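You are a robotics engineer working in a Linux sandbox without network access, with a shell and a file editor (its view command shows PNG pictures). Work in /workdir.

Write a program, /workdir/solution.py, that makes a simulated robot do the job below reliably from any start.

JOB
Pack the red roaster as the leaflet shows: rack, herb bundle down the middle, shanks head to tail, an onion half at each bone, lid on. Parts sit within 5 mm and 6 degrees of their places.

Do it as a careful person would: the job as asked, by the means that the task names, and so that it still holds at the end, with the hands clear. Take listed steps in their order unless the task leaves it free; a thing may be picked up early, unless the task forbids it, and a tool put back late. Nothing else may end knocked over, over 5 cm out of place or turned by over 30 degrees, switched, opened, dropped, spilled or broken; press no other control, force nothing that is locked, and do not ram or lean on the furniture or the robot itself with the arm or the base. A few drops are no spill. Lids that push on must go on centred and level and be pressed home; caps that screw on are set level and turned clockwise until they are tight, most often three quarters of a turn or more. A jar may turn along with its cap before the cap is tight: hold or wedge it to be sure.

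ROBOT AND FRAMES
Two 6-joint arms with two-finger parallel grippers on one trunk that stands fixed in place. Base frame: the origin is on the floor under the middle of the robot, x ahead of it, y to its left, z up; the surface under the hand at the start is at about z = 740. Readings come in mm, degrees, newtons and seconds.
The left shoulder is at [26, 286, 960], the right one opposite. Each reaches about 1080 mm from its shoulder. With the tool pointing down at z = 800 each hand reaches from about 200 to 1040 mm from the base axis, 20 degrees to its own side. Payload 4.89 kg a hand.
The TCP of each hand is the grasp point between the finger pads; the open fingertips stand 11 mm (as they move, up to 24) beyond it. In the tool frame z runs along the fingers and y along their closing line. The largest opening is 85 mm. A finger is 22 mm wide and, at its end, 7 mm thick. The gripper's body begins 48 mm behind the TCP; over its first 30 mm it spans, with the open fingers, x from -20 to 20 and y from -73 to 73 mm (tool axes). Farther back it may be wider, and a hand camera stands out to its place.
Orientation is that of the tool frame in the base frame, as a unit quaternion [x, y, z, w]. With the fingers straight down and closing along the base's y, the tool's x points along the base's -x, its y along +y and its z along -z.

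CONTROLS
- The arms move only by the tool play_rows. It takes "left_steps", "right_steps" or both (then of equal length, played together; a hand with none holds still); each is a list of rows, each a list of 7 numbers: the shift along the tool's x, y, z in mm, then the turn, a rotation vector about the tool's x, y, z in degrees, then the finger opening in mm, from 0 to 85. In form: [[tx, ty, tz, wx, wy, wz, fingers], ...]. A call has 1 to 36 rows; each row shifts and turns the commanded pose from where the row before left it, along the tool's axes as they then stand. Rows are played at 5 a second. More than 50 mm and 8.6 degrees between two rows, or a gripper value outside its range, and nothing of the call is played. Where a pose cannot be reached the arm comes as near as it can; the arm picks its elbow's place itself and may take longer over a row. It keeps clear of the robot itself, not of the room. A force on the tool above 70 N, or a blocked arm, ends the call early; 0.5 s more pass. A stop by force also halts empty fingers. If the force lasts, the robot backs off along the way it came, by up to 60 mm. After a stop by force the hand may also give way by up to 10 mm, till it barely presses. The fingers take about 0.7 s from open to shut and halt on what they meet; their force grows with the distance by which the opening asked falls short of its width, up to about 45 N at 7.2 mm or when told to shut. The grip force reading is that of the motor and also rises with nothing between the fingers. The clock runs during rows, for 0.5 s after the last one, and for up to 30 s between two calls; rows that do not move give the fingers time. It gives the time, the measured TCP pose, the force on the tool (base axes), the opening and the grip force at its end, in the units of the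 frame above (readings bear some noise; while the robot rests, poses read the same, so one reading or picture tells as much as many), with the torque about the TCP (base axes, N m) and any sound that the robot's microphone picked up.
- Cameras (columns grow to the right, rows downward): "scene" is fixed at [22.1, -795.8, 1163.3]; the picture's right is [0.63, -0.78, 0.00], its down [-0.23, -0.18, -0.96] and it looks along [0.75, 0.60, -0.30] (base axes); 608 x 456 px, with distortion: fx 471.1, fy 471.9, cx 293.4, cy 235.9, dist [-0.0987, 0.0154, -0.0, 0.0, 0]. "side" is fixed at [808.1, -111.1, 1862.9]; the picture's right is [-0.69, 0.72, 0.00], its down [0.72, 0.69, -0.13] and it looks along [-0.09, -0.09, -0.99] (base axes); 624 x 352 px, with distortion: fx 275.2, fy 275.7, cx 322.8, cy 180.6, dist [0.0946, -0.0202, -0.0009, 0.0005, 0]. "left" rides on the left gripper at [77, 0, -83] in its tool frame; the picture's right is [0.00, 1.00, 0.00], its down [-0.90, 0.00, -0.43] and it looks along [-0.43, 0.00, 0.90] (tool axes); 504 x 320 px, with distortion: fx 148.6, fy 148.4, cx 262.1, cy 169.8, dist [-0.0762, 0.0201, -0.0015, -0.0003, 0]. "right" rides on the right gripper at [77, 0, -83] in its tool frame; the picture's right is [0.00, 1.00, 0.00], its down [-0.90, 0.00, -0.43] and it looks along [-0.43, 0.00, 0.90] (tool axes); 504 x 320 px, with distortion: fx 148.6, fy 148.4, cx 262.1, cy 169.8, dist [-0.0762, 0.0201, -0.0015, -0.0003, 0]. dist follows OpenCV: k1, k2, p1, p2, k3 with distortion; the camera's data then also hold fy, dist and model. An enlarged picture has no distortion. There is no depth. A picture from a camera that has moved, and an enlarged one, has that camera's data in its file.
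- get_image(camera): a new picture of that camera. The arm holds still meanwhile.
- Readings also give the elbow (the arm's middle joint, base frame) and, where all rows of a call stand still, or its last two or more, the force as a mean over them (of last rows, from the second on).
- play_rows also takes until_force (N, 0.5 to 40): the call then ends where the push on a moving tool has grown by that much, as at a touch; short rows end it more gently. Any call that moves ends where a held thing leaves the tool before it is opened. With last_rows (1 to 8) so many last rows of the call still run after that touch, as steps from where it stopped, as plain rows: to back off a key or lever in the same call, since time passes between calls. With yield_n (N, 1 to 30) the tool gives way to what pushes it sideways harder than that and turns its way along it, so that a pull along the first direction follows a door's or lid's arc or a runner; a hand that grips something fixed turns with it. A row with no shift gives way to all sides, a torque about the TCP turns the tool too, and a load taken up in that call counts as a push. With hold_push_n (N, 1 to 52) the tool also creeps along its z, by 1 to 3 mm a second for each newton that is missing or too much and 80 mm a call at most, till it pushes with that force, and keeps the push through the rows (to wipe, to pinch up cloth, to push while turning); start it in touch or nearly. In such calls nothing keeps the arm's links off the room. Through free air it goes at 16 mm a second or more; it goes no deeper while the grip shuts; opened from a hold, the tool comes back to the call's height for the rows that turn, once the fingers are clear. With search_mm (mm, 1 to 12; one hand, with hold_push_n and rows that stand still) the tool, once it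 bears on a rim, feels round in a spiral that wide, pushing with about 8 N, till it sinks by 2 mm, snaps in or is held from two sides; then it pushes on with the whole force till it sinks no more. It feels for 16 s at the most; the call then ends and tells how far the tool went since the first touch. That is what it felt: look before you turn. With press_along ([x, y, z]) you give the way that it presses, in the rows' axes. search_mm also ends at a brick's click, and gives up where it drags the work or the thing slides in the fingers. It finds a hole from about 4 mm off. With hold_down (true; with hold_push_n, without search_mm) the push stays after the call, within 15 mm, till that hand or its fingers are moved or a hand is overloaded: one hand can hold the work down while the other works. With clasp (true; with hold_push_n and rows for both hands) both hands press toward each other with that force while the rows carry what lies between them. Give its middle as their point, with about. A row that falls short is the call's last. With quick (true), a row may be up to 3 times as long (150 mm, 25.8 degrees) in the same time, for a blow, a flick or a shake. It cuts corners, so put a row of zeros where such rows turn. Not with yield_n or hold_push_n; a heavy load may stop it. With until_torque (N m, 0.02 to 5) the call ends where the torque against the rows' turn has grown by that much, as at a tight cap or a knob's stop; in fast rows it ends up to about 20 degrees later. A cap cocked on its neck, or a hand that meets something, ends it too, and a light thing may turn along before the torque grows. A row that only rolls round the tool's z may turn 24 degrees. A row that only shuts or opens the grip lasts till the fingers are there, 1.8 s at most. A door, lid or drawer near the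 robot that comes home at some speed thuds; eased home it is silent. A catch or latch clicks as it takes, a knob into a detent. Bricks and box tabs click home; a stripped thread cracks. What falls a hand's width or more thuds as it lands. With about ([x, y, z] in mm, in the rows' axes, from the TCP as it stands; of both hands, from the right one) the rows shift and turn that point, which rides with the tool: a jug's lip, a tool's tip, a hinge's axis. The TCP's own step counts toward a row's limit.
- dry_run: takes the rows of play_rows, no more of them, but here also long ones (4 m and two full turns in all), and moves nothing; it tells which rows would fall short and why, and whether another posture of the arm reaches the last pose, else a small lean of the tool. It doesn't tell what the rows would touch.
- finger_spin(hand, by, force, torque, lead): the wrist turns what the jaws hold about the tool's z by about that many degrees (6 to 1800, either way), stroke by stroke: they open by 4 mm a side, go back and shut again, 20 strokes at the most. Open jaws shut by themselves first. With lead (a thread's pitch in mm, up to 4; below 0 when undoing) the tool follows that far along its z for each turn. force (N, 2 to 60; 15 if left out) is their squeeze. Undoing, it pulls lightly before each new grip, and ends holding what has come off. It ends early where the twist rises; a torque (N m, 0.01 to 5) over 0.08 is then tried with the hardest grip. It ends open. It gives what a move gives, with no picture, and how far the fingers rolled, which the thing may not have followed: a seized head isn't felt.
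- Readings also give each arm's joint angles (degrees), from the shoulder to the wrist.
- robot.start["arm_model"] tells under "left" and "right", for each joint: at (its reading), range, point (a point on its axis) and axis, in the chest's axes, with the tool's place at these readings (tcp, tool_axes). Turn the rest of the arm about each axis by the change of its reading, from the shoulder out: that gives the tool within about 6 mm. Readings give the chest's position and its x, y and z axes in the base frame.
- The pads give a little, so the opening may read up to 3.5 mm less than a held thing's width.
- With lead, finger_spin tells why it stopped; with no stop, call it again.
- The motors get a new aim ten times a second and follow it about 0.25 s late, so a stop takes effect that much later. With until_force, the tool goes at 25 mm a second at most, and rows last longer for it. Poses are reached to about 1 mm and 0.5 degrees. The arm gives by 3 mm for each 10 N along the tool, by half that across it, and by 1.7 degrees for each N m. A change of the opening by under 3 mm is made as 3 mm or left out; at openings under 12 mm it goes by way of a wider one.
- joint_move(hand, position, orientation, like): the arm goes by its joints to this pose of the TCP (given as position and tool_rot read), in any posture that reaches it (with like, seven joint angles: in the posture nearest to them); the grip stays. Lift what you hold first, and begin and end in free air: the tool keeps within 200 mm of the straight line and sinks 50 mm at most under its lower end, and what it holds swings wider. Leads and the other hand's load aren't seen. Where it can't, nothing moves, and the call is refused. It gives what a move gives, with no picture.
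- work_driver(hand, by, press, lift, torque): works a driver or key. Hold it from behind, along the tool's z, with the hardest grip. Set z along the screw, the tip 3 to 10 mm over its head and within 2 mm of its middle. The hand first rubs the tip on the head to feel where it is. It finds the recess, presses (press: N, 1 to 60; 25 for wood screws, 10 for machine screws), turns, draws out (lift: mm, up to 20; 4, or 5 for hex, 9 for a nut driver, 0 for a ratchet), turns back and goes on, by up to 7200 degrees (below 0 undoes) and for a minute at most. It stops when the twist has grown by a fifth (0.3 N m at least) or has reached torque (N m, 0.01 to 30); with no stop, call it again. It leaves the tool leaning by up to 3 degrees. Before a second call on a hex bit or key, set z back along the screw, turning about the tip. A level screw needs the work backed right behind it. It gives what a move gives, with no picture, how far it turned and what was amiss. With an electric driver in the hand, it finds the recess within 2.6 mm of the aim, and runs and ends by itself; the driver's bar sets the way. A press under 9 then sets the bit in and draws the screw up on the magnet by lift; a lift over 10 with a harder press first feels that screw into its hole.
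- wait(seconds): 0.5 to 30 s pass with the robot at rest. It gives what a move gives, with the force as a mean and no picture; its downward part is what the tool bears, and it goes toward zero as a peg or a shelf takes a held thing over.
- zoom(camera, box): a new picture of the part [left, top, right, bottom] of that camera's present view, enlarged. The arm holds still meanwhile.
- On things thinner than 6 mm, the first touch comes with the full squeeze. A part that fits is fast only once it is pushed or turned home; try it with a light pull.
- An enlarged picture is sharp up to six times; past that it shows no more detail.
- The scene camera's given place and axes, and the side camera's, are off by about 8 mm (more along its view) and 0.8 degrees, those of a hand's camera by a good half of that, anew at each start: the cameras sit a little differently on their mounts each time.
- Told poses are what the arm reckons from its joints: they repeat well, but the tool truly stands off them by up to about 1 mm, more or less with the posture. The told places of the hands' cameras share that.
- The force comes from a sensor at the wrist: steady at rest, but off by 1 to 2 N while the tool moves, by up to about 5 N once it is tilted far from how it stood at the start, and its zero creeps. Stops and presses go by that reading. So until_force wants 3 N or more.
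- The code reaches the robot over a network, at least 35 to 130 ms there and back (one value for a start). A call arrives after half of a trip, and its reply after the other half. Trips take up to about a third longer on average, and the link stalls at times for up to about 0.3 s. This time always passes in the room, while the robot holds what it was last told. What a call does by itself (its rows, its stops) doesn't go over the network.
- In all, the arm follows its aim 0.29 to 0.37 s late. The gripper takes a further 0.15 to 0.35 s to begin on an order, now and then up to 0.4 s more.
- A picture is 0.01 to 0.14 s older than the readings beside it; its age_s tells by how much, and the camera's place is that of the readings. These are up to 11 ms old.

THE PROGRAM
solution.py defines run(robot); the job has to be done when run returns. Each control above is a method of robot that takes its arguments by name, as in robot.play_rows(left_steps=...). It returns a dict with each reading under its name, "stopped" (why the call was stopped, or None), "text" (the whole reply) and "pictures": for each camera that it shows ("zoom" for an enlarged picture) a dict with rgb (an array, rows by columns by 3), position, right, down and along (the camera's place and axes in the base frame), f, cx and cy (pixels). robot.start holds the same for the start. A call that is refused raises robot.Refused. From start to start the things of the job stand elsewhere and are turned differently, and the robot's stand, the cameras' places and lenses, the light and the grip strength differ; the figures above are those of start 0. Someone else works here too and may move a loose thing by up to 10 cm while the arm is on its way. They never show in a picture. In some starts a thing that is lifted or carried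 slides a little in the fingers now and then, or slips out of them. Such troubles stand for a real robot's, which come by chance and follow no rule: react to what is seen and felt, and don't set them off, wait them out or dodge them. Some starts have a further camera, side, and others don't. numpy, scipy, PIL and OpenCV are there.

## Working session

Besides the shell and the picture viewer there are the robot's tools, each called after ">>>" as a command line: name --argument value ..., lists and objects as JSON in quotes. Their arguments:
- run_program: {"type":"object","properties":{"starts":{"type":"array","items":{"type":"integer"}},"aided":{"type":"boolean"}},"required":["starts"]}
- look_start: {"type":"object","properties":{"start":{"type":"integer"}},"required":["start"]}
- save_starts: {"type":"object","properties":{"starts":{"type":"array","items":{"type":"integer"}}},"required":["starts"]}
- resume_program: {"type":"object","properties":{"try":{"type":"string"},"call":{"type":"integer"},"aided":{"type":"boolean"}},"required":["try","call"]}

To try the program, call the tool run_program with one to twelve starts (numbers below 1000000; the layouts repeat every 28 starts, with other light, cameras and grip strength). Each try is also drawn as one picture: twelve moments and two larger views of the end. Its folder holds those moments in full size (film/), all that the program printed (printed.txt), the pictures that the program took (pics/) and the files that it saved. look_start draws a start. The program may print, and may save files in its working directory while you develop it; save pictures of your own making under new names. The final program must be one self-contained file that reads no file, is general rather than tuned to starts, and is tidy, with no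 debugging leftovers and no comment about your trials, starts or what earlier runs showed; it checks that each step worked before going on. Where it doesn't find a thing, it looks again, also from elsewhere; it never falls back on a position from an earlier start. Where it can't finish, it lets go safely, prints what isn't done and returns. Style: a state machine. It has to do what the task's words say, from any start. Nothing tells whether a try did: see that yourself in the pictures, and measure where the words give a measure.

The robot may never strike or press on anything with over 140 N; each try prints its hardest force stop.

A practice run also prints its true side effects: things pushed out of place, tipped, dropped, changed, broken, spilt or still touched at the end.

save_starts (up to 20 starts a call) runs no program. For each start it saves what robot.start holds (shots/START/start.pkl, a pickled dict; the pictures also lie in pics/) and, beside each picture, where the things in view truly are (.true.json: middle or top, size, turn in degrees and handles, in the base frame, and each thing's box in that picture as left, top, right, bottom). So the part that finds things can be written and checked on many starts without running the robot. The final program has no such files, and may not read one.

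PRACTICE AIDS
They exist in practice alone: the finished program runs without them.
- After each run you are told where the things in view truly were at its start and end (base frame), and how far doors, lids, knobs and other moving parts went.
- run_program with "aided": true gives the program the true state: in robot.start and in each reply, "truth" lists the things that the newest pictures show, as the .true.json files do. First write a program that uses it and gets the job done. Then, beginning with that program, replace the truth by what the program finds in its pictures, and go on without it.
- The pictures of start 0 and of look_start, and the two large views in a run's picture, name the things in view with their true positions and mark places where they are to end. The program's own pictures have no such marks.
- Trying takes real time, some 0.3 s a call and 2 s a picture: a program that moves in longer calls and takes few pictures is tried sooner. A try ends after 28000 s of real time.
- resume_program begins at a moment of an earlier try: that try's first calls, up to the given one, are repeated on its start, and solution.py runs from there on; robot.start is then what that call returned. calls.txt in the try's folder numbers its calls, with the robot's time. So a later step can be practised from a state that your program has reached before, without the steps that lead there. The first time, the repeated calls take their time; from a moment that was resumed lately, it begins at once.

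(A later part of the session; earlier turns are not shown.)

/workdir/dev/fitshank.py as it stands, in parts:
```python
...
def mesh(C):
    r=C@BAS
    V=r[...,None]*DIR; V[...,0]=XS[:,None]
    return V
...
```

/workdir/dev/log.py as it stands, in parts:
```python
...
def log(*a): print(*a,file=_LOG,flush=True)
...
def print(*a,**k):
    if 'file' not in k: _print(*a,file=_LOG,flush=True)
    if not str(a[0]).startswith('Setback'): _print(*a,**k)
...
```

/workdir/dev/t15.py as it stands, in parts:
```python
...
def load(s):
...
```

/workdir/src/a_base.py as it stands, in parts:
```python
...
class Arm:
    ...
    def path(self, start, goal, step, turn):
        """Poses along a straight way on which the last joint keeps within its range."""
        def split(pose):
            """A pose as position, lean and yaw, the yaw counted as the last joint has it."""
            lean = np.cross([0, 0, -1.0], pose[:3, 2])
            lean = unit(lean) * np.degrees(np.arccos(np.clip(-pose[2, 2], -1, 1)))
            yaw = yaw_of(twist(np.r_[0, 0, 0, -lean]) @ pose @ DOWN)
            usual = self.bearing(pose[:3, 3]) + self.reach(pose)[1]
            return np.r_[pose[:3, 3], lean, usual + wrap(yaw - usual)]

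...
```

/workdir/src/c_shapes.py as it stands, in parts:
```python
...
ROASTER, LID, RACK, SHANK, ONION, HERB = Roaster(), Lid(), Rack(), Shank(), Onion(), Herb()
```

>>> run_program --starts '[170,172,174,175,176,182,183,184,187,188,189,193]' --aided true

```text
start 170: the program ran to its end; ended at 567 s after 275 calls; force stops 0; side effects: none; picture: runs/034_start170/film.png
truly, at the start (base frame, mm): red roaster middle [718.0, -278.0, 784.0], turned -90.0 degrees; roasting rack middle [669.0, -90.0, 771.0], turned -89.0 degrees; seared lamb shank middle [685.0, 231.0, 762.0], turned 155.0 degrees; red onion half middle [775.0, 140.0, 766.0], turned -88.0 degrees; seared lamb shank middle [656.0, 57.0, 778.0], turned 2.0 degrees; red onion half middle [759.0, 44.0, 766.0], turned -91.0 degrees; herb bundle middle [914.0, 136.0, 761.0], turned -112.0 degrees; red roaster lid middle [754.0, -501.0, 770.0], turned -91.0 degrees; white prep board middle [746.0, 100.0, 746.0], turned -88.0 degrees
truly, at the end (base frame, mm): red roaster middle [718.0, -278.0, 784.0], turned -90.0 degrees; roasting rack middle [718.0, -279.0, 775.0], turned -89.0 degrees; seared lamb shank middle [746.0, -321.0, 779.0], turned -179.0 degrees; red onion half middle [648.0, -317.0, 767.0], turned -13.0 degrees; seared lamb shank middle [689.0, -236.0, 779.0], turned 1.0 degrees; red onion half middle [786.0, -241.0, 767.0], turned -62.0 degrees; herb bundle middle [717.0, -279.0, 762.0], turned -90.0 degrees; red roaster lid middle [718.0, -278.0, 850.0], turned -89.0 degrees
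The roaster is packed.

start 172: the program ran to its end; ended at 608 s after 288 calls; force stops 0; side effects: none; picture: runs/034_start172/film.png
truly, at the start (base frame, mm): red roaster middle [883.0, -261.0, 784.0], turned -90.0 degrees; roasting rack middle [833.0, -64.0, 771.0], turned -94.0 degrees; seared lamb shank middle [791.0, 152.0, 778.0], turned 0.0 degrees; red onion half middle [913.0, 151.0, 766.0], turned -90.0 degrees; seared lamb shank middle [790.0, 74.0, 778.0], turned 0.0 degrees; red onion half middle [912.0, 73.0, 766.0], turned -90.0 degrees; herb bundle middle [1049.0, 71.0, 761.0], turned -72.0 degrees; red roaster lid middle [886.0, -477.0, 770.0], turned -85.0 degrees
truly, at the end (base frame, mm): red roaster middle [883.0, -261.0, 784.0], turned -90.0 degrees; roasting rack middle [882.0, -260.0, 775.0], turned -90.0 degrees; seared lamb shank middle [912.0, -303.0, 779.0], turned -179.0 degrees; red onion half middle [953.0, -224.0, 767.0], turned -73.0 degrees; seared lamb shank middle [855.0, -218.0, 779.0], turned 1.0 degrees; red onion half middle [813.0, -300.0, 767.0], turned -98.0 degrees; herb bundle middle [883.0, -263.0, 762.0], turned -90.0 degrees; red roaster lid middle [883.0, -262.0, 850.0], turned -90.0 degrees
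The roaster is packed.

start 174: the program ran to its end; ended at 531 s after 260 calls; force stops 0; side effects: none; picture: runs/034_start174/film.png
truly, at the start (base frame, mm): red roaster middle [790.0, -216.0, 784.0], turned -93.0 degrees; roasting rack middle [785.0, -25.0, 771.0], turned -90.0 degrees; seared lamb shank middle [661.0, 211.0, 778.0], turned -171.0 degrees; red onion half middle [818.0, 186.0, 766.0], turned -91.0 degrees; seared lamb shank middle [605.0, 28.0, 765.0], turned -103.0 degrees; red onion half middle [816.0, 109.0, 766.0], turned -91.0 degrees; herb bundle middle [939.0, 145.0, 761.0], turned -5.0 degrees; red roaster lid middle [710.0, -438.0, 770.0], turned 83.0 degrees; white prep board middle [787.0, 148.0, 746.0], turned -91.0 degrees
truly, at the end (base frame, mm): red roaster middle [790.0, -216.0, 784.0], turned -93.0 degrees; roasting rack middle [790.0, -215.0, 775.0], turned -93.0 degrees; seared lamb shank middle [816.0, -259.0, 779.0], turned 174.0 degrees; red onion half middle [863.0, -181.0, 767.0], turned -84.0 degrees; seared lamb shank middle [766.0, -172.0, 779.0], turned -2.0 degrees; red onion half middle [719.0, -250.0, 767.0], turned 7.0 degrees; herb bundle middle [790.0, -216.0, 762.0], turned 87.0 degrees; red roaster lid middle [790.0, -216.0, 850.0], turned 87.0 degrees
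The roaster is packed.

start 175: the program ran to its end; ended at 816 s after 397 calls; force stops 0; side effects: none; picture: runs/034_start175/film.png
truly, at the start (base frame, mm): red roaster middle [857.0, -174.0, 784.0], turned -84.0 degrees; roasting rack middle [885.0, 25.0, 771.0], turned -90.0 degrees; seared lamb shank middle [813.0, 244.0, 778.0], turned -2.0 degrees; red onion half middle [925.0, 252.0, 766.0], turned 101.0 degrees; seared lamb shank middle [811.0, 166.0, 778.0], turned -2.0 degrees; red onion half middle [913.0, 154.0, 766.0], turned -15.0 degrees; herb bundle middle [1010.0, 241.0, 761.0], turned 153.0 degrees; red roaster lid middle [885.0, -387.0, 770.0], turned -90.0 degrees
truly, at the end (base frame, mm): red roaster middle [857.0, -174.0, 784.0], turned -84.0 degrees; roasting rack middle [857.0, -173.0, 775.0], turned -84.0 degrees; seared lamb shank middle [890.0, -212.0, 779.0], turned -174.0 degrees; red onion half middle [921.0, -128.0, 767.0], turned 110.0 degrees; seared lamb shank middle [823.0, -134.0, 779.0], turned 7.0 degrees; red onion half middle [791.0, -218.0, 767.0], turned 2.0 degrees; herb bundle middle [857.0, -173.0, 762.0], turned 96.0 degrees; red roaster lid middle [857.0, -172.0, 850.0], turned -84.0 degrees
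The rack is not where it was.
The roaster is packed.

start 176: the program ran to its end; ended at 564 s after 283 calls; force stops 0; side effects: none; picture: runs/034_start176/film.png
truly, at the start (base frame, mm): red roaster middle [753.0, -275.0, 784.0], turned -92.0 degrees; roasting rack middle [805.0, -66.0, 771.0], turned -92.0 degrees; seared lamb shank middle [653.0, 221.0, 762.0], turned -7.0 degrees; red onion half middle [802.0, 170.0, 766.0], turned -165.0 degrees; seared lamb shank middle [693.0, 64.0, 778.0], turned 0.0 degrees; red onion half middle [815.0, 64.0, 766.0], turned -90.0 degrees; herb bundle middle [941.0, 150.0, 761.0], turned -135.0 degrees; red roaster lid middle [761.0, -483.0, 770.0], turned -90.0 degrees; white prep board middle [785.0, 103.0, 746.0], turned -90.0 degrees
truly, at the end (base frame, mm): red roaster middle [753.0, -275.0, 784.0], turned -92.0 degrees; roasting rack middle [753.0, -275.0, 775.0], turned -92.0 degrees; seared lamb shank middle [780.0, -317.0, 779.0], turned 178.0 degrees; red onion half middle [682.0, -311.0, 767.0], turned 38.0 degrees; seared lamb shank middle [726.0, -232.0, 779.0], turned -1.0 degrees; red onion half middle [824.0, -239.0, 767.0], turned -62.0 degrees; herb bundle middle [753.0, -276.0, 762.0], turned -92.0 degrees; red roaster lid middle [753.0, -275.0, 850.0], turned -92.0 degrees
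The rack is not where it was.
The roaster is packed.

start 182: the program ran to its end; ended at 539 s after 260 calls; force stops 0; side effects: none; picture: runs/034_start182/film.png
truly, at the start (base frame, mm): red roaster middle [825.0, -187.0, 784.0], turned -90.0 degrees; roasting rack middle [792.0, 23.0, 771.0], turned -80.0 degrees; seared lamb shank middle [732.0, 251.0, 778.0], turned -2.0 degrees; red onion half middle [903.0, 255.0, 766.0], turned 151.0 degrees; seared lamb shank middle [730.0, 173.0, 778.0], turned -2.0 degrees; red onion half middle [872.0, 171.0, 766.0], turned 171.0 degrees; herb bundle middle [1033.0, 223.0, 749.0], turned 176.0 degrees; red roaster lid middle [772.0, -397.0, 770.0], turned -88.0 degrees; white prep board middle [823.0, 210.0, 746.0], turned -92.0 degrees
truly, at the end (base frame, mm): red roaster middle [825.0, -187.0, 784.0], turned -90.0 degrees; roasting rack middle [824.0, -187.0, 775.0], turned -90.0 degrees; seared lamb shank middle [851.0, -230.0, 779.0], turned -178.0 degrees; red onion half middle [894.0, -150.0, 767.0], turned 153.0 degrees; seared lamb shank middle [798.0, -144.0, 779.0], turned 0.0 degrees; red onion half middle [753.0, -225.0, 767.0], turned -177.0 degrees; herb bundle middle [825.0, -187.0, 762.0], turned 90.0 degrees; red roaster lid middle [825.0, -187.0, 850.0], turned -90.0 degrees
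The roaster is packed.

start 183: the program ran to its end; ended at 680 s after 318 calls; force stops 0; side effects: none; picture: runs/034_start183/film.png
truly, at the start (base frame, mm): red roaster middle [849.0, -129.0, 784.0], turned -88.0 degrees; roasting rack middle [895.0, 65.0, 771.0], turned -86.0 degrees; seared lamb shank middle [826.0, 288.0, 778.0], turned -2.0 degrees; red onion half middle [948.0, 284.0, 766.0], turned -92.0 degrees; seared lamb shank middle [824.0, 210.0, 778.0], turned -2.0 degrees; red onion half middle [945.0, 206.0, 766.0], turned -92.0 degrees; herb bundle middle [1021.0, 226.0, 761.0], turned 141.0 degrees; red roaster lid middle [878.0, -345.0, 770.0], turned -92.0 degrees; white prep board middle [917.0, 247.0, 746.0], turned -92.0 degrees
truly, at the end (base frame, mm): red roaster middle [849.0, -129.0, 784.0], turned -88.0 degrees; roasting rack middle [849.0, -129.0, 775.0], turned -88.0 degrees; seared lamb shank middle [878.0, -170.0, 779.0], turned -179.0 degrees; red onion half middle [918.0, -88.0, 767.0], turned -95.0 degrees; seared lamb shank middle [821.0, -88.0, 779.0], turned 2.0 degrees; red onion half middle [781.0, -171.0, 767.0], turned -80.0 degrees; herb bundle middle [850.0, -130.0, 762.0], turned 92.0 degrees; red roaster lid middle [849.0, -129.0, 850.0], turned -88.0 degrees
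The roaster is packed.

start 184: the program ran to its end; ended at 650 s after 322 calls; force stops 0; side effects: none; picture: runs/034_start184/film.png
truly, at the start (base frame, mm): red roaster middle [839.0, -309.0, 784.0], turned -91.0 degrees; roasting rack middle [835.0, -125.0, 771.0], turned -90.0 degrees; seared lamb shank middle [742.0, 101.0, 778.0], turned 119.0 degrees; red onion half middle [877.0, 81.0, 766.0], turned -90.0 degrees; seared lamb shank middle [647.0, -72.0, 761.0], turned -74.0 degrees; red onion half middle [877.0, 3.0, 766.0], turned -90.0 degrees; herb bundle middle [973.0, 21.0, 761.0], turned 59.0 degrees; red roaster lid middle [801.0, -532.0, 770.0], turned 94.0 degrees; white prep board middle [847.0, 42.0, 746.0], turned -90.0 degrees
truly, at the end (base frame, mm): red roaster middle [839.0, -309.0, 784.0], turned -91.0 degrees; roasting rack middle [839.0, -311.0, 775.0], turned 90.0 degrees; seared lamb shank middle [866.0, -353.0, 779.0], turned 179.0 degrees; red onion half middle [769.0, -348.0, 767.0], turned -62.0 degrees; seared lamb shank middle [810.0, -268.0, 779.0], turned 1.0 degrees; red onion half middle [909.0, -273.0, 767.0], turned -60.0 degrees; herb bundle middle [838.0, -310.0, 762.0], turned 89.0 degrees; red roaster lid middle [840.0, -310.0, 850.0], turned 89.0 degrees
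The roaster is packed.

start 187: the program ran to its end; ended at 648 s after 308 calls; force stops 0; side effects: none; picture: runs/034_start187/film.png
truly, at the start (base frame, mm): red roaster middle [804.0, -219.0, 784.0], turned -92.0 degrees; roasting rack middle [853.0, -22.0, 771.0], turned -90.0 degrees; seared lamb shank middle [804.0, 200.0, 778.0], turned 87.0 degrees; red onion half middle [881.0, 194.0, 766.0], turned -88.0 degrees; seared lamb shank middle [669.0, 30.0, 765.0], turned -96.0 degrees; red onion half middle [883.0, 116.0, 766.0], turned -88.0 degrees; herb bundle middle [956.0, 119.0, 761.0], turned 156.0 degrees; red roaster lid middle [828.0, -430.0, 770.0], turned -88.0 degrees
truly, at the end (base frame, mm): red roaster middle [804.0, -219.0, 784.0], turned -92.0 degrees; roasting rack middle [803.0, -218.0, 775.0], turned -92.0 degrees; seared lamb shank middle [830.0, -262.0, 779.0], turned 177.0 degrees; red onion half middle [875.0, -184.0, 767.0], turned -81.0 degrees; seared lamb shank middle [778.0, -176.0, 779.0], turned -3.0 degrees; red onion half middle [732.0, -253.0, 767.0], turned -73.0 degrees; herb bundle middle [804.0, -219.0, 762.0], turned 88.0 degrees; red roaster lid middle [804.0, -219.0, 850.0], turned -92.0 degrees
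The roaster is packed.

start 188: the program ran to its end; ended at 581 s after 282 calls; force stops 0; side effects: none; picture: runs/034_start188/film.png
truly, at the start (base frame, mm): red roaster middle [897.0, -180.0, 784.0], turned -85.0 degrees; roasting rack middle [885.0, 25.0, 771.0], turned -90.0 degrees; seared lamb shank middle [811.0, 278.0, 778.0], turned 94.0 degrees; red onion half middle [924.0, 247.0, 766.0], turned 87.0 degrees; seared lamb shank middle [819.0, 153.0, 778.0], turned 2.0 degrees; red onion half middle [941.0, 157.0, 766.0], turned -88.0 degrees; herb bundle middle [1075.0, 249.0, 761.0], turned 142.0 degrees; red roaster lid middle [870.0, -409.0, 770.0], turned -87.0 degrees; white prep board middle [910.0, 195.0, 746.0], turned -88.0 degrees
truly, at the end (base frame, mm): red roaster middle [897.0, -180.0, 784.0], turned -85.0 degrees; roasting rack middle [896.0, -180.0, 775.0], turned -85.0 degrees; seared lamb shank middle [929.0, -220.0, 779.0], turned -176.0 degrees; red onion half middle [963.0, -137.0, 767.0], turned 99.0 degrees; seared lamb shank middle [865.0, -141.0, 779.0], turned 6.0 degrees; red onion half middle [830.0, -225.0, 767.0], turned -67.0 degrees; herb bundle middle [897.0, -181.0, 762.0], turned 95.0 degrees; red roaster lid middle [898.0, -180.0, 850.0], turned -85.0 degrees
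The roaster is packed.

start 189: the program ran to its end; ended at 727 s after 354 calls; force stops 0; side effects: none; picture: runs/034_start189/film.png
truly, at the start (base frame, mm): red roaster middle [761.0, -120.0, 784.0], turned -91.0 degrees; roasting rack middle [760.0, 67.0, 771.0], turned -88.0 degrees; seared lamb shank middle [563.0, 362.0, 761.0], turned -134.0 degrees; red onion half middle [783.0, 326.0, 766.0], turned 32.0 degrees; seared lamb shank middle [642.0, 220.0, 778.0], turned -2.0 degrees; red onion half middle [764.0, 216.0, 766.0], turned -92.0 degrees; herb bundle middle [930.0, 231.0, 749.0], turned -169.0 degrees; red roaster lid middle [707.0, -380.0, 770.0], turned 102.0 degrees; white prep board middle [736.0, 256.0, 746.0], turned -92.0 degrees
truly, at the end (base frame, mm): red roaster middle [761.0, -120.0, 784.0], turned -91.0 degrees; roasting rack middle [761.0, -120.0, 775.0], turned -91.0 degrees; seared lamb shank middle [788.0, -163.0, 779.0], turned 179.0 degrees; red onion half middle [831.0, -84.0, 767.0], turned 26.0 degrees; seared lamb shank middle [733.0, -77.0, 779.0], turned 0.0 degrees; red onion half middle [690.0, -157.0, 767.0], turned -66.0 degrees; herb bundle middle [758.0, -120.0, 762.0], turned -91.0 degrees; red roaster lid middle [761.0, -120.0, 850.0], turned 89.0 degrees
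The onion half is not where it was.
The roaster is packed.

start 193: the program ran to its end; ended at 686 s after 325 calls; force stops 0; side effects: none; picture: runs/034_start193/film.png
truly, at the start (base frame, mm): red roaster middle [857.0, -127.0, 784.0], turned -91.0 degrees; roasting rack middle [831.0, 60.0, 771.0], turned -90.0 degrees; seared lamb shank middle [727.0, 309.0, 778.0], turned -12.0 degrees; red onion half middle [846.0, 288.0, 766.0], turned 102.0 degrees; seared lamb shank middle [745.0, 205.0, 778.0], turned 3.0 degrees; red onion half middle [922.0, 246.0, 766.0], turned -173.0 degrees; herb bundle middle [1022.0, 234.0, 757.0], turned -119.0 degrees; red roaster lid middle [835.0, -337.0, 770.0], turned -90.0 degrees; white prep board middle [834.0, 250.0, 746.0], turned -87.0 degrees
truly, at the end (base frame, mm): red roaster middle [857.0, -127.0, 784.0], turned -91.0 degrees; roasting rack middle [857.0, -127.0, 775.0], turned -91.0 degrees; seared lamb shank middle [884.0, -170.0, 779.0], turned 179.0 degrees; red onion half middle [928.0, -92.0, 767.0], turned 99.0 degrees; seared lamb shank middle [830.0, -84.0, 779.0], turned 0.0 degrees; red onion half middle [786.0, -164.0, 767.0], turned -170.0 degrees; herb bundle middle [857.0, -128.0, 762.0], turned -91.0 degrees; red roaster lid middle [858.0, -128.0, 850.0], turned -91.0 degrees
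The shank is not where it was.
The roaster is packed.
```

```bash
cd /workdir; grep -rl "truly" runs/034_start170 2>/dev/null | head -3; python3 dev/sum.py runs/034_* | sed 's/scan(\])//g' | grep -E "^==|<|END|!" | grep -v "lid m.*h-\?0\.. =7 <The roaster is packed.>" | cut -c1-240
```

```text
== runs/034_start170
END t=567 real 732 setbacks 0 transfers 11 pics 85
== runs/034_start172
c161 p52 onion m[ -0.5,0.6,-0.0 y0.0 t0] x-1.6 room 12.0/12.0 L g0.80 f17.4 <SLIP after 2.0s moved [ -0.5  -0.2 129.2] carry> <SOUND ['heard: thud']> <the held thing left the tool> scan('onion half ERR(-1.1,-0.7,-1.5 y0.0 t0)']) =4
END t=608 real 764 setbacks 1 transfers 11 pics 86
== runs/034_start174
END t=531 real 671 setbacks 0 transfers 11 pics 77
== runs/034_start175
c37 p17 rack m[ -0.7,0.6,0.0 y-0.2 t0] x-79.0 room 12.0/3.2 R g0.97 <the fingers have not closed on the rack as they should> =0
c53 p22 rack m[LOST  76.3,6.6,0.0 y-0.2 t0] <The rack is not where it was.> scan('rack ERR(-1.3,0.7,0.9 y-0.8 t0)']) =0
c155 p52 shank m[ 0.7,-2.7,0.0 y0.0 t0] x-14.0 room 12.0/12.0 L g0.95 f16.8 <SLIP after 1.5s moved [-0.6 -0.1 69.9] carry> <the held thing left the tool> scan('shank ERR(0.6,-2.5,-0.9 y0.6 t0)']) =3
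c180 p59 shank m[ 0.7,-2.2,0.0 y0.2 t0] x-24.0 room 12.0/12.0 L g0.99 f16.9 <SLIP after 6.7s moved [  21.2 -148.8  122.1] carry> <the held thing left the tool> scan('shank ERR(0.1,1.2,-0.5 y0.1 t0)']) =3
c202 p66 shank m[ 0.8,-1.2,-0.0 y0.2 t0] x-14.0 room 11.3/12.0 L g0.96 f16.8 <SLIP after 4.0s moved [ -54.1 -124.2  121.5] carry> <the held thing left the tool> scan('shank ERR(-2.7,0.3,0.2 y-0.5 t81)']) =3
c245 p77 shank m[ 0.0,2.1,0.0 y-0.1 t0] x4.0 room 12.0/1.4 R g0.81 f17.4 <SLIP after 2.0s moved [  0.3   0.1 118.3] carry> <the held thing left the tool> scan('shank ERR(-0.7,1.1,5.6 y1.4 t0)']) =3
END t=816 real 1056 setbacks 5 transfers 17 pics 118
== runs/034_start176
c37 p17 rack m[ -0.9,0.1,0.0 y-0.2 t0] x-79.0 room 12.0/3.2 R g0.37 <the fingers have not closed on the rack as they should> =0
c53 p22 rack m[LOST  90.1,10.1,0.0 y-0.2 t0] <The rack is not where it was.> scan('rack ERR(-0.8,-0.9,0.6 y-0.2 t0)']) =0
END t=564 real 736 setbacks 1 transfers 13 pics 88
== runs/034_start182
END t=539 real 683 setbacks 0 transfers 10 pics 75
== runs/034_start183
c102 p34 shank m[ 0.4,-1.4,0.0 y0.0 t0] x-14.0 room 8.7/12.0 L g0.18 <the shank has moved> =2
c123 p41 shank m[ 0.6,-2.0,-0.0 y-0.4 t0] x-14.0 room 4.3/12.0 L g0.81 <SLIP after 82.6s moved [ 42.7 157.1  22.2] grasp> f16.6 c0.99 h0.3
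END t=680 real 895 setbacks 1 transfers 14 pics 90
== runs/034_start184
c217 p70 onion m[ -0.6,0.5,0.0 y0.0 t0] x-2.1 room 12.0/1.0 R g0.78 f19.0 <SLIP after 2.0s moved [ -2.   -1.5 125.8] carry> <SOUND ['heard: thud']> <the held thing left the tool> scan('onion half ERR(-0.4,-0.4,0.9 y0.0 t0)']) =4
END t=650 real 885 setbacks 1 transfers 13 pics 100
== runs/034_start187
c195 p56 onion m[ 0.6,-2.2,0.0 y0.0 t0] x-0.0 room 12.0/12.0 L g0.86 f12.8 c0.83 <SLIP after 6.4s moved [-135.7 -136.9   46.1] set_down> <SOUND ['heard: thud']> <the held thing left the tool> scan('onion half ERR(0.2,-0.4,-0.3 y0.0 t0)']) =
END t=648 real 865 setbacks 1 transfers 12 pics 87
== runs/034_start188
END t=581 real 721 setbacks 0 transfers 11 pics 79
== runs/034_start189
c221 p70 onion m[ 0.4,0.5,0.0 y0.0 t0] x-0.5 room 12.0/1.9 R g0.00 <the onion half has moved> =4
c235 p75 onion m[LOST  -68.6,-35.5,0.0 y0.0 t0] <The onion half is not where it was.> scan('onion half ERR(0.2,-1.1,0.9 y0.0 t0)']) =4
END t=727 real 974 setbacks 1 transfers 15 pics 108
== runs/034_start193
c102 p34 shank m[ 0.4,-0.0,0.0 y0.3 t0] x4.0 room 12.0/1.3 R g0.00 <the shank has moved> =2
c116 p39 shank m[LOST  -51.6,-44.0,0.0 y-5.7 t0] <The shank is not where it was.> scan('shank ERR(1.0,-2.1,0.2 y0.5 t0)']) =2
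END t=686 real 889 setbacks 1 transfers 14 pics 94
```

```bash
cd /workdir && cat > dev/judge.py <<'E'
# true final errors from the last aided pictures
import sys,pickle,numpy as np
T={'herb bundle':[(0,0,0,180,90)],'seared lamb shank':[(-28,41,0,360,0),(28,-41,180,360,0)],'red onion half':[(70,38,0,1,0),(-70,-38,0,1,0)],'roasting rack':[(0,0,0,180,90)],'red roaster lid':[(0,0,0,180,90)]}
allr={}
for d in sys.argv[1:]:
    D=pickle.load(open(d+'/data.pkl','rb'));last={}
    for p in D:
        names=[t['name'] for t in p['truth']]
        for n in set(names):
            ts=[t for t in p['truth'] if t['name']==n]
            if len(ts)>=len(T.get(n,[0])): last[n]=ts
    R=last['red roaster'][0];a=np.radians(R['yaw']+90);M=np.array([[np.cos(a),np.sin(a)],[-np.sin(a),np.cos(a)]]);o=''
    for n,sl in T.items():
        for t in last[n]:
            p=M@(np.array(t['centre'][:2])-R['centre'][:2]);s=min(sl,key=lambda s:np.hypot(*(p-s[:2])))
            e=p-s[:2];y=(t['yaw']+s[4]-np.degrees(a)-s[2]+s[3]/2)%s[3]-s[3]/2 if s[3]>1 else 0
            allr.setdefault((n,s[0]),[]).append([*e,y])
            o+=' %s %.1f/%.0f'%(n.split()[-1] if 'onion' not in n else 'onion',np.hypot(*e),abs(y))
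    print(d[5:],o)
for k,v in allr.items():
    v=np.array(v);print(k,'mean',v.mean(0).round(1),'sd',v.std(0).round(1),'max',np.hypot(*v.T[:2]).max().round(1))
E
python3 dev/judge.py runs/029_* runs/031_* runs/034_*
```

```text
029_start124  bundle 2.2/1 shank 4.0/0 shank 0.5/0 onion 0.9/0 onion 2.0/0 rack 0.0/0 lid 1.0/0
029_start125  bundle 1.4/1 shank 1.5/2 shank 1.5/2 onion 2.2/0 onion 0.7/0 rack 1.4/1 lid 2.0/1
029_start129  bundle 1.0/0 shank 3.0/2 shank 1.2/1 onion 1.6/0 onion 2.9/0 rack 0.0/1 lid 0.0/0
029_start130  bundle 1.0/0 shank 1.5/1 shank 1.0/1 onion 1.4/0 onion 0.6/0 rack 2.2/0 lid 1.4/0
029_start134  bundle 3.2/1 shank 2.0/0 shank 2.6/2 onion 0.8/0 onion 0.6/0 rack 1.4/0 lid 1.0/1
029_start135  bundle 1.0/1 shank 1.0/0 shank 1.0/1 onion 2.0/0 onion 2.0/0 rack 0.0/0 lid 0.0/1
029_start136  bundle 0.0/0 shank 2.7/1 shank 1.8/1 onion 1.9/0 onion 1.3/0 rack 1.0/0 lid 1.0/0
029_start138  bundle 0.0/1 shank 1.5/0 shank 0.6/1 onion 1.3/0 onion 1.0/0 rack 2.0/0 lid 0.0/1
029_start139  bundle 2.2/0 shank 3.0/1 shank 1.6/2 onion 2.1/0 onion 1.0/0 rack 2.2/0 lid 2.2/0
031_start10  bundle 1.0/1 shank 2.0/1 shank 1.0/0 onion 1.0/0 onion 1.4/0 rack 2.2/1 lid 1.0/0
031_start105  bundle 1.4/0 shank 1.4/0 shank 1.7/2 onion 1.0/0 onion 0.4/0 rack 3.0/0 lid 1.0/0
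031_start140  bundle 1.4/1 shank 2.5/1 shank 3.0/0 onion 1.5/0 onion 0.6/0 rack 1.0/1 lid 1.0/0
031_start151  bundle 1.0/1 shank 2.0/0 shank 1.5/1 onion 0.4/0 onion 2.9/0 rack 0.0/0 lid 1.0/1
031_start88  bundle 2.0/1 shank 1.4/1 shank 2.0/1 onion 1.0/0 onion 1.4/0 rack 1.0/0 lid 1.0/0
034_start170  bundle 1.4/0 shank 2.0/1 shank 1.4/1 onion 1.0/0 onion 2.2/0 rack 1.0/1 lid 0.0/1
034_start172  bundle 2.0/0 shank 1.4/1 shank 2.0/1 onion 1.0/0 onion 1.0/0 rack 1.4/0 lid 1.0/0
034_start174  bundle 0.0/0 shank 0.6/3 shank 2.4/1 onion 1.3/0 onion 0.9/0 rack 1.0/0 lid 0.0/0
034_start175  bundle 1.0/0 shank 0.9/0 shank 2.8/1 onion 1.9/0 onion 1.2/0 rack 1.0/0 lid 2.0/0
034_start176  bundle 1.0/0 shank 0.5/0 shank 1.1/1 onion 0.5/0 onion 0.5/0 rack 0.0/0 lid 0.0/0
034_start182  bundle 0.0/0 shank 2.8/2 shank 2.2/0 onion 1.4/0 onion 2.0/0 rack 1.0/0 lid 0.0/0
034_start183  bundle 1.4/0 shank 1.1/1 shank 1.7/0 onion 0.7/0 onion 1.7/0 rack 0.0/0 lid 0.0/0
034_start184  bundle 1.4/0 shank 2.5/0 shank 1.8/2 onion 2.3/0 onion 1.0/0 rack 2.0/1 lid 1.4/0
034_start187  bundle 0.0/0 shank 1.2/1 shank 1.2/1 onion 0.6/0 onion 1.7/0 rack 1.4/0 lid 0.0/0
034_start188  bundle 1.0/0 shank 1.7/1 shank 0.8/1 onion 1.0/0 onion 1.2/0 rack 1.0/0 lid 1.0/0
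034_start189  bundle 3.0/0 shank 1.5/0 shank 1.7/1 onion 1.0/0 onion 0.4/0 rack 0.0/0 lid 0.0/0
034_start193  bundle 1.0/0 shank 1.5/0 shank 1.5/1 onion 1.8/0 onion 0.4/0 rack 0.0/0 lid 1.4/0
('herb bundle', 0) mean [-0.5 -0.6 -0.3] sd [1.  0.8 0.5] max 3.2
('seared lamb shank', 28) mean [-0.3 -1.5  0.3] sd [1.  0.8 1.1] max 4.0
('seared lamb shank', -28) mean [-0.2  1.2  0.3] sd [0.9 0.8 1.1] max 3.0
('red onion half', -70) mean [-0.2 -0.4  0. ] sd [0.7 1.2 0. ] max 2.3
('red onion half', 70) mean [-0.3 -0.7  0. ] sd [0.9 0.8 0. ] max 2.9
('roasting rack', 0) mean [0. 0. 0.] sd [0.9 1.  0.5] max 3.0
('red roaster lid', 0) mean [ 0.2 -0.2 -0.1] sd [0.6 0.8 0.5] max 2.2
```

```bash
cd /workdir && awk '/MEASURE.*call 102 /{f=1} f{print; n++} n>42{exit}' runs/034_start183/log.txt | grep -v stock | cut -c1-200; cp pics/m.png /tmp/m0.png; timeout 300 python3 dev/leaf.py 2>&1 | tail -8
```

```text
MEASURE t=193 call 102 pic 34 shank right
   refit shank True level (824.4,208.6,778.0 y-2.0 p0.0 r-0.0)  ERR(0.4,-1.4,0.0 y0.0 t0) share 0.96 free (824.5,208.7,778.3 y-2.1 p0.8 r-1.0) flat 0.95
MAKE_PLAN t=204 call 107 pic 36 shank left
   plan hold (-14.0,1.1,9.9 y-0.0 p-0.0 r0.0) w52.9 goal (790.9,63.6,766.0 y0.0 p-0.0 r0.0) margins 6 8 room 8.7/12.0
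GRASP t=204 call 107 pic 36 shank left
    #109 l 16 rows ask 64.9 -> [810.3, 208.8, 847.4] F [0.1, -0.1, 0.4] w 64.9 f 0.2 
   fit1 shank pic 36 share 0.18 delta [-17.2   5.7  -0.1   0.   -0.    5. ]  ERR(-40.6,-13.1,-0.1 y5.0 t0) guess  ERR(-23.6,-19.4,0.0 y0.0 t0)
Setback: the shank has moved
RECOVER t=211 call 110 pic 37 shank left
    #111 l 3 rows ask 70.9 -> [810.2, 208.8, 847.4] F [0.2, -0.2, 0.2] w 70.8 f 0.0 
TAKE_STOCK t=216 call 113 pic 37 shank left
INSPECT t=216 call 113 pic 37 shank left
   refit herb bundle True level (850.6,-129.7,762.2 y1.8 p0.0 r0.0)  ERR(0.6,0.3,0.2 y-0.2 t0) share 0.98 free (850.7,-129.5,761.0 y2.0 p2.2 r0.0) flat 0.97
   roaster (849.5,-129.3,740.0 y1.8 p0.0 r0.0)  ERR(0.5,-0.3,-0.0 y-0.2 t0) filled ['rack', 'herb bundle']
   in: rack (0.1,0.1,13.2 y0.0 p-0.0 r-0.0) TRUE (0.0,0.0,13.2 y0.0 p-0.0 r0.0) t0
   in: herb bundle (1.0,-0.4,22.2 y-0.0 p-0.0 r-0.0) TRUE (1.0,-1.0,22.0 y180.0 p-0.0 r0.0) t0
CHOOSE t=226 call 118 pic 39 shank right
MEASURE t=226 call 118 pic 39 shank right
   refit shank True level (848.7,225.9,778.0 y-2.3 p0.0 r0.0)  ERR(0.7,-2.1,-0.0 y-0.3 t0) share 0.81 free (849.6,225.2,775.6 y-1.3 p-3.0 r-3.0) flat 0.89
CHOOSE t=236 call 123 pic 41 shank left
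MEASURE t=236 call 123 pic 41 shank left
   refit shank True level (848.6,226.0,778.0 y-2.4 p0.0 r-0.0)  ERR(0.6,-2.0,-0.0 y-0.4 t0) share 0.88 free (848.7,225.9,777.5 y-2.4 p0.4 r2.0) flat 0.87
MAKE_PLAN t=239 call 127 pic 43 shank left
   plan hold (-14.0,-4.5,12.8 y-0.0 p-0.0 r18.8) w53.1 goal (790.9,63.6,766.0 y0.0 p-0.0 r0.0) margins 4 8 room 4.3/12.0
GRASP t=239 call 127 pic 43 shank left
    #129 l 16 rows ask 61.1 -> [833.5, 202.6, 847.0] F [0.4, 0.2, 0.1] w 61.6 f 0.0 
   fit1 shank pic 43 share 0.81 delta [ 0.   0.5 -0.6 -0.   0.1  0.2]  ERR(0.6,-1.5,-0.6 y-0.2 t0) guess  ERR(0.6,-2.0,-0.0 y-0.4 t0)
    #131 l 24 rows ask 61.1 -> [834.3, 222.0, 790.0] F [0.6, -0.3, 0.2] w 61.6 f 0.0 
    #132 l 3 rows ask 46.6 -> [834.3, 222.1, 790.2] F [0.6, 0.2, -0.1] w 48.1 f 5.8 stopped in row 3 (left hand): the held thing left the tool; the commanded pose is now the 
    SLIP after 82.6s moved [ 42.7 157.1  22.2] grasp
    #133 l 3 rows ask 44.1 -> [834.3, 222.3, 790.4] F [0.5, -0.2, 0.2] w 46.7 f 16.6 
CARRY t=256 call 133 pic 44 shank left
    #136 l 3 rows ask 43.3 -> [776.6, 59.1, 910.0] F [0.8, -0.1, -1.9] w 46.7 f 19.0 
   fit1 shank pic 44 share 0.99 delta [ 0.9  0.7 -1.7  0.1 -0.3  0.4]  ERR(1.5,-0.8,-1.1 y0.6 t1) guess  ERR(0.7,-1.5,0.6 y0.1 t1)
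SET_DOWN t=262 call 137 pic 45 shank left
  1.77941937e-04  3.75578096e-05  7.01893335e-05] [-0.1 -2.9  2.3 -2.4 -4.8  0.6  1.5  3.   1.9  1.   2.4  2.6 -4.   0.3
 -0.1  2.1  2.5 -1.3  2.6  0.5  0.1]
tips (array([69.9, 37.5, -6.4]), array([ 0.6, -0. ,  0.5, -0. ]))
discs (array([69.8, 37.7, 74.2]), array([ 1.9, -0.1,  1.9, -0.1]))
bones (array([31.7, 42.5, 23.2]), array([-1.6,  0.1, -1.6,  0.1]))
[-28.2  41.1  26.    0.    0.   -0.8] 0.9180045
[-28.1  41.1  25.6   0.    0.   -0.8] 0.91507965
[-28.3  41.   25.7   2.   -1.2  -0.7] 0.872522
```

```bash
cd /workdir && cat > dev/t45.py <<'E'
import re,glob,numpy as np
rows=[]
for f in glob.glob('runs/029_*/log.txt')+glob.glob('runs/034_*/log.txt')+glob.glob('runs/031_*/log.txt'):
    L=open(f).read().split('\n');seen=set();plan=None
    for k,l in enumerate(L):
        if 'plan hold' in l: plan=l
        if l.startswith('SET_DOWN') and 'shank' in l:
            blk=L[k:k+25]
            if not any(b.startswith('INSPECT') for b in blk[:12]): continue
            g=[float(x) for x in re.findall(r'-?\d+\.\d',plan)]
            for b in blk:
                if b.startswith('CHOOSE'): break
                if 'in: shank' in b and 'TRUE' in b and b.endswith('t0'):
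                    v=[float(x) for x in re.findall(r'-?\d+\.\d',b)];s=1 if v[1]>0 else -1
                    if s in seen or abs(v[1]*s-41)>5: continue
                    seen.add(s);rows.append([s,g[0],g[3],g[4],g[5],v[0]*s+28,v[1]*s-41,v[6]*s+28,v[7]*s-41,(v[3]+90)%180-90,(v[9]+90)%180-90])
r=np.array(rows);np.set_printoptions(precision=1,suppress=True,linewidth=150)
print(r[np.lexsort((r[:,4],r[:,1]))]);print(r.mean(0),r.std(0))
E
python3 dev/t45.py
```

```text
[[  -1.   -24.   180.    -0.   -25.    -0.2    0.7    0.5    2.     0.3    0. ]
 [  -1.     4.   180.    -0.   -12.5   -0.4    1.1   -0.3    1.5    0.7    0. ]
 [  -1.     4.   180.    -0.   -12.5   -1.     0.6   -0.3    1.5    2.2    2. ]
 [  -1.     4.   180.    -0.   -12.5   -0.6    2.1   -0.5    3.     1.5    2. ]
 [   1.     4.   180.    -0.   -12.5    1.5    1.1   53.6  -85.1    0.2    0. ]
 [  -1.     4.   180.    -0.   -12.5   -1.8   -0.4   -0.8    0.2    0.2    0. ]
 [  -1.     4.   180.    -0.   -12.5   -1.4    1.2    0.     2.     0.7    1. ]
 [  -1.     4.    -0.    -0.    12.5    0.1    0.4   55.3  -83.6    1.9    1. ]
 [   1.     4.    -0.    -0.    12.5   -1.1   -0.5   -1.6   -0.3   -1.6   -2. ]
 [   1.     4.    -0.    -0.    12.5   -1.1    0.    -0.9    0.6    1.5    1. ]
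 [   1.     4.    -0.    -0.    12.5    0.3    0.2    0.4    1.     1.8    1. ]
 [  -1.     4.    -0.    -0.    12.5    0.3   -0.2   56.4  -82.     0.8    0. ]
 [   1.     4.    -0.    -0.    12.5    0.1    0.6   -0.5    2.     0.3   -1. ]
 [   1.     4.    -0.    -0.    12.5    0.8    1.5    1.     2.     0.8    0. ]
 [   1.     4.    -0.    -0.    12.5    0.4    0.6    1.4    1.     0.2    0. ]
 [   1.     4.    -0.    -0.    12.5   -0.6    1.2    0.3    1.5    0.3    1. ]
 [   1.     4.    -0.    -0.    12.5    0.6    0.5    0.3    1.5    1.5    1. ]
 [   1.     4.    -0.    -0.    12.5   -0.3    0.6   -1.     1.     1.2    1. ]
 [   1.     4.    -0.    -0.    12.5    0.1    1.6    0.     2.     1.1    1. ]
 [  -1.     4.    -0.    -0.    12.5   -0.2    0.3   56.5  -83.     1.4    1. ]
 [   1.     4.    -0.    -0.    12.5    0.4    0.9    1.3    1.5    0.9    0. ]
 [   1.     4.    -0.    -0.    12.5    0.8    1.7    1.2    2.5    0.8    0. ]
 [  -1.     5.4  178.9    4.9  -12.5    1.     0.7    2.     2.     2.2    2. ]
 [   1.     5.4   -1.1   -4.9   12.5   -0.1    1.4   -0.6    2.2    1.2    1. ]
 [   1.     5.4   -1.1   -4.9   12.5   -0.5    0.2   -0.5    0.6    1.5    1. ]
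 [   1.     7.   180.    -0.   -12.5   -1.7    0.6   58.3  -83.5    1.     1. ]
 [  -1.     7.   180.    -0.   -12.5    0.6    1.8    1.7    2.5    0.6    1. ]
 [  -1.     7.   180.    -0.   -12.5   -0.7   -0.8    0.     1.     0.6    0. ]
 [  -1.     7.   180.    -0.   -12.5    0.2    0.5    0.3    1.5    0.4    0. ]
 [  -1.     7.   180.    -0.   -12.5   -0.4    0.8    1.     2.     0.5    1. ]
 [  -1.     7.   180.    -0.   -12.5   -1.5    0.     0.     2.     1.7    1. ]
 [   1.     7.   180.    -0.   -12.5   -1.1    0.7   55.5  -83.1   -0.2   -1. ]
 [   1.     7.   180.    -0.   -12.5   -1.1   -0.1   56.4  -82.    -0.2    0. ]
 [  -1.     7.   180.    -0.   -12.5   -0.5    0.5    1.     1.     1.1    1. ]
 [  -1.     7.   180.    -0.   -12.5    0.2    1.4    1.5    2.     1.2    1. ]
 [  -1.     7.   180.    -0.   -12.5   -0.1    0.6    0.2    2.5    0.2    0. ]
 [  -1.     7.   180.    -0.   -12.5    0.3    0.3    0.3    0.5   -1.1   -1. ]
 [  -1.     7.   180.    -0.    -6.2   -0.2    1.1    0.2    2.5    0.2    0. ]
 [   1.     7.    -0.    -0.    12.5   -0.5   -0.5   -0.3    0.5    1.4    1. ]
 [   1.     7.    -0.    -0.    12.5   -0.9    0.3   -1.3    0.5   -0.7   -1. ]
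 [   1.     7.    -0.    -0.    12.5   -1.1    0.2   -2.     0.    -0.2   -1. ]
 [   1.     7.    -0.    -0.    12.5   -1.3   -0.8   -1.7   -0.5    2.2    2. ]
 [  -1.     7.    -0.    -0.    12.5    1.2    0.2   54.3  -83.7    2.1    1. ]
 [  -1.     7.    -0.    -0.    12.5    0.3   -0.2   55.5  -83.1    0.1   -1. ]
 [   1.     7.    -0.    -0.    12.5    0.1    1.1    0.     2.     1.9    1. ]
 [   1.     7.    -0.    -0.    12.5   -0.2   -0.4   -1.     0.     1.3    1. ]
 [   1.     7.    -0.    -0.    12.5    0.3    1.4    0.5    2.     1.4    1. ]
 [  -1.     8.6 -178.9   -4.9  -12.5   -1.     0.4   -0.4    1.6   -0.5   -1. ]
 [  -1.    10.   180.    -0.   -12.5   -0.7   -0.4    0.4    1.    -0.4   -1. ]
 [  -1.    10.   180.    -0.   -12.5   -0.2    0.1    0.3    1.5   -0.3    0. ]
 [  -1.    16.   180.    -0.   -18.7   -2.6    1.7   -1.8    2.6    1.5    2. ]
 [   1.    16.   180.    -0.   -12.5   -1.2   -0.5   56.2  -82.6   -2.    -3. ]]
[  0.    5.6  83.   -0.2  -0.2  -0.3   0.5  10.7 -14.8   0.7   0.4] [ 1.   4.9 96.4  1.3 12.9  0.8  0.7 22.  33.4  0.9  1. ]
```

```bash
cd /workdir && python3 - <<'E' 2>&1 | tail -12
import sys; sys.path.insert(0,'dev')
from fitshank import *
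V=mesh(np.load('dev/shankC.npy')).reshape(-1,3)
print('C',V.min(0).round(1),V.max(0).round(1))
for x in(-40,-22,0,20,40,58):
    m=abs(V[:,0]-x)<3;print(x,((V[m,1].max()+V[m,1].min())/2).round(1),np.ptp(V[m,1]).round(1),end=' | ')
exec(open('/workdir/dev/off.py').read())
V=SHANK.points;print('\nR',V.min(0).round(1),V.max(0).round(1))
for x in(-40,-22,0,20,40,58):
    m=abs(V[:,0]-x)<3;print(x,((V[m,1].max()+V[m,1].min())/2).round(1),np.ptp(V[m,1]).round(1),end=' | ')
E
```

```text
C [-62.5 -26.2 -28.4] [62.5 26.1 26.9]
Traceback (most recent call last):
  File "<stdin>", line 6, in <module>
ValueError: zero-size array to reduction operation maximum which has no identity
```

```bash
cd /workdir && python3 - <<'E' 2>&1 | tail -32
import sys; sys.path.insert(0,'dev')
from fitshank import *
V=mesh(np.load('dev/shankC.npy'))
print([(round(r[0,0]),round((r[:,1].max()+r[:,1].min())/2,1),round(np.ptp(r[:,1]))) for r in V.astype(float).tolist() for r in [np.array(r)]].__repr__().replace('np.float64',''))
exec(open('/workdir/dev/off.py').read())
V=SHANK.points;print('\nR',V.min(0).round(1),V.max(0).round(1))
print([(round(r[0,0]),round((r[:,1].max()+r[:,1].min())/2,1),round(np.ptp(r[:,1]))) for r in SHANK.skin[::4]].__repr__().replace('np.float64',''))
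E
sed -n 1,40p dev/fitshank.py | cut -c1-200
```

```text
[(-62, (-0.8), 9), (-62, (-0.8), 16), (-59, (0.2), 27), (-55, (0.2), 34), (-50, (-0.2), 40), (-44, (-0.0), 45), (-37, (-0.3), 48), (-30, (-1.0), 50), (-22, (0.0), 52), (-14, (0.5), 49), (-6, (1.2), 44), (2, (1.3), 40), (10, (1.1), 35), (18, (0.4), 32), (26, (1.4), 28), (34, (2.7), 24), (41, (2.3), 20), (46, (2.0), 17), (50, (1.7), 13), (54, (1.3), 12), (58, (1.2), 14), (61, (1.3), 15), (62, (1.4), 13)]

R [-62.5 -24.8 -26. ] [62.5 27.1 23.5]
[(-62, (0.2), 9), (-59, (0.9), 24), (-54, (1.1), 35), (-47, (1.2), 42), (-39, (0.9), 46), (-31, (0.6), 49), (-23, (1.1), 52), (-14, (1.2), 49), (-6, (1.8), 44), (1, (1.4), 38), (9, (0.9), 34), (17, (-0.1), 32), (25, (0.8), 27), (33, (2.4), 23), (41, (1.4), 20), (49, (1.1), 14), (56, (0.9), 14)]
import sys; sys.path.insert(0,'/workdir/dev')
from rect import *
import pickle
from scipy.ndimage import distance_transform_edt as edt, map_coordinates
XS=np.array([-62.5,-61.5,-59,-55,-50,-44,-37,-30,-22,-14,-6,2,10,18,26,34,41,46,50,54,58,61,62.5])
NA=48;K=4
TH=np.arange(NA)*2*np.pi/NA
BAS=np.stack([np.ones(NA)]+[f(k*TH) for k in range(1,K+1) for f in (np.cos,np.sin)])
DIR=np.stack([0*TH,np.cos(TH),np.sin(TH)],1)
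def mesh(C):
    r=C@BAS
    V=r[...,None]*DIR; V[...,0]=XS[:,None]
    return V
def normals(V):
    a=np.gradient(V,axis=0);b=np.roll(V,-1,1)-np.roll(V,1,1)
    N=np.cross(b,a);return N/np.maximum(1e-9,np.linalg.norm(N,axis=2,keepdims=True))
def rim(c,W,N):
    uv=proj(c,W.reshape(-1,3)).reshape(*W.shape[:2],2)
    m=np.zeros(c['rgb'].shape[:2],np.uint8)
    for a,b in zip(uv[:-1],uv[1:]):
        cv2.fillConvexPoly(m,cv2.convexHull((np.vstack([a,b])*16).round().astype(np.int32)),1,shift=4)
    d=edt(m)
    v=W-c['position'];v/=np.linalg.norm(v,axis=2,keepdims=True)
    dd=map_coordinates(d,[uv[...,1],uv[...,0]],order=1,cval=99)
    nv=(N*v).sum(2)
    ok=(dd<1.6)&((np.abs(nv)<0.1)|(np.arange(len(XS))[:,None]%(len(XS)-1)==0))
    ok&=(uv[...,1]>3)&(uv[...,1]<315)
    return ok,uv,v,m
if __name__=='__main__':
    cs=pickle.load(open('dev/orbit0.pkl','rb'))
    O=np.array([721.5,399.5,767.]);R=Rz(-1)
    C=np.zeros((len(XS),len(BAS)));C[:,0]=np.interp(XS,[-62.5,-59,-55,-45,-30,-10,10,30,45,52,58,62.5],[5,14,19,24,26,24,19,13,8,6,7.5,4])
    for c in cs:
        c['sd']=np.where(c['mask'],-(edt(c['mask'])-.5),edt(~c['mask'])-.5);c['sh']=np.zeros(2)
    n=C.size
    for it in range(14):
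        V=mesh(C);N=normals(V)@R.T;W=V@R.T+O
        A=[];b=[];w=[]
        for c in cs:
            ok,uv,v,m=rim(c,W,N);uv=uv+c['sh']
```

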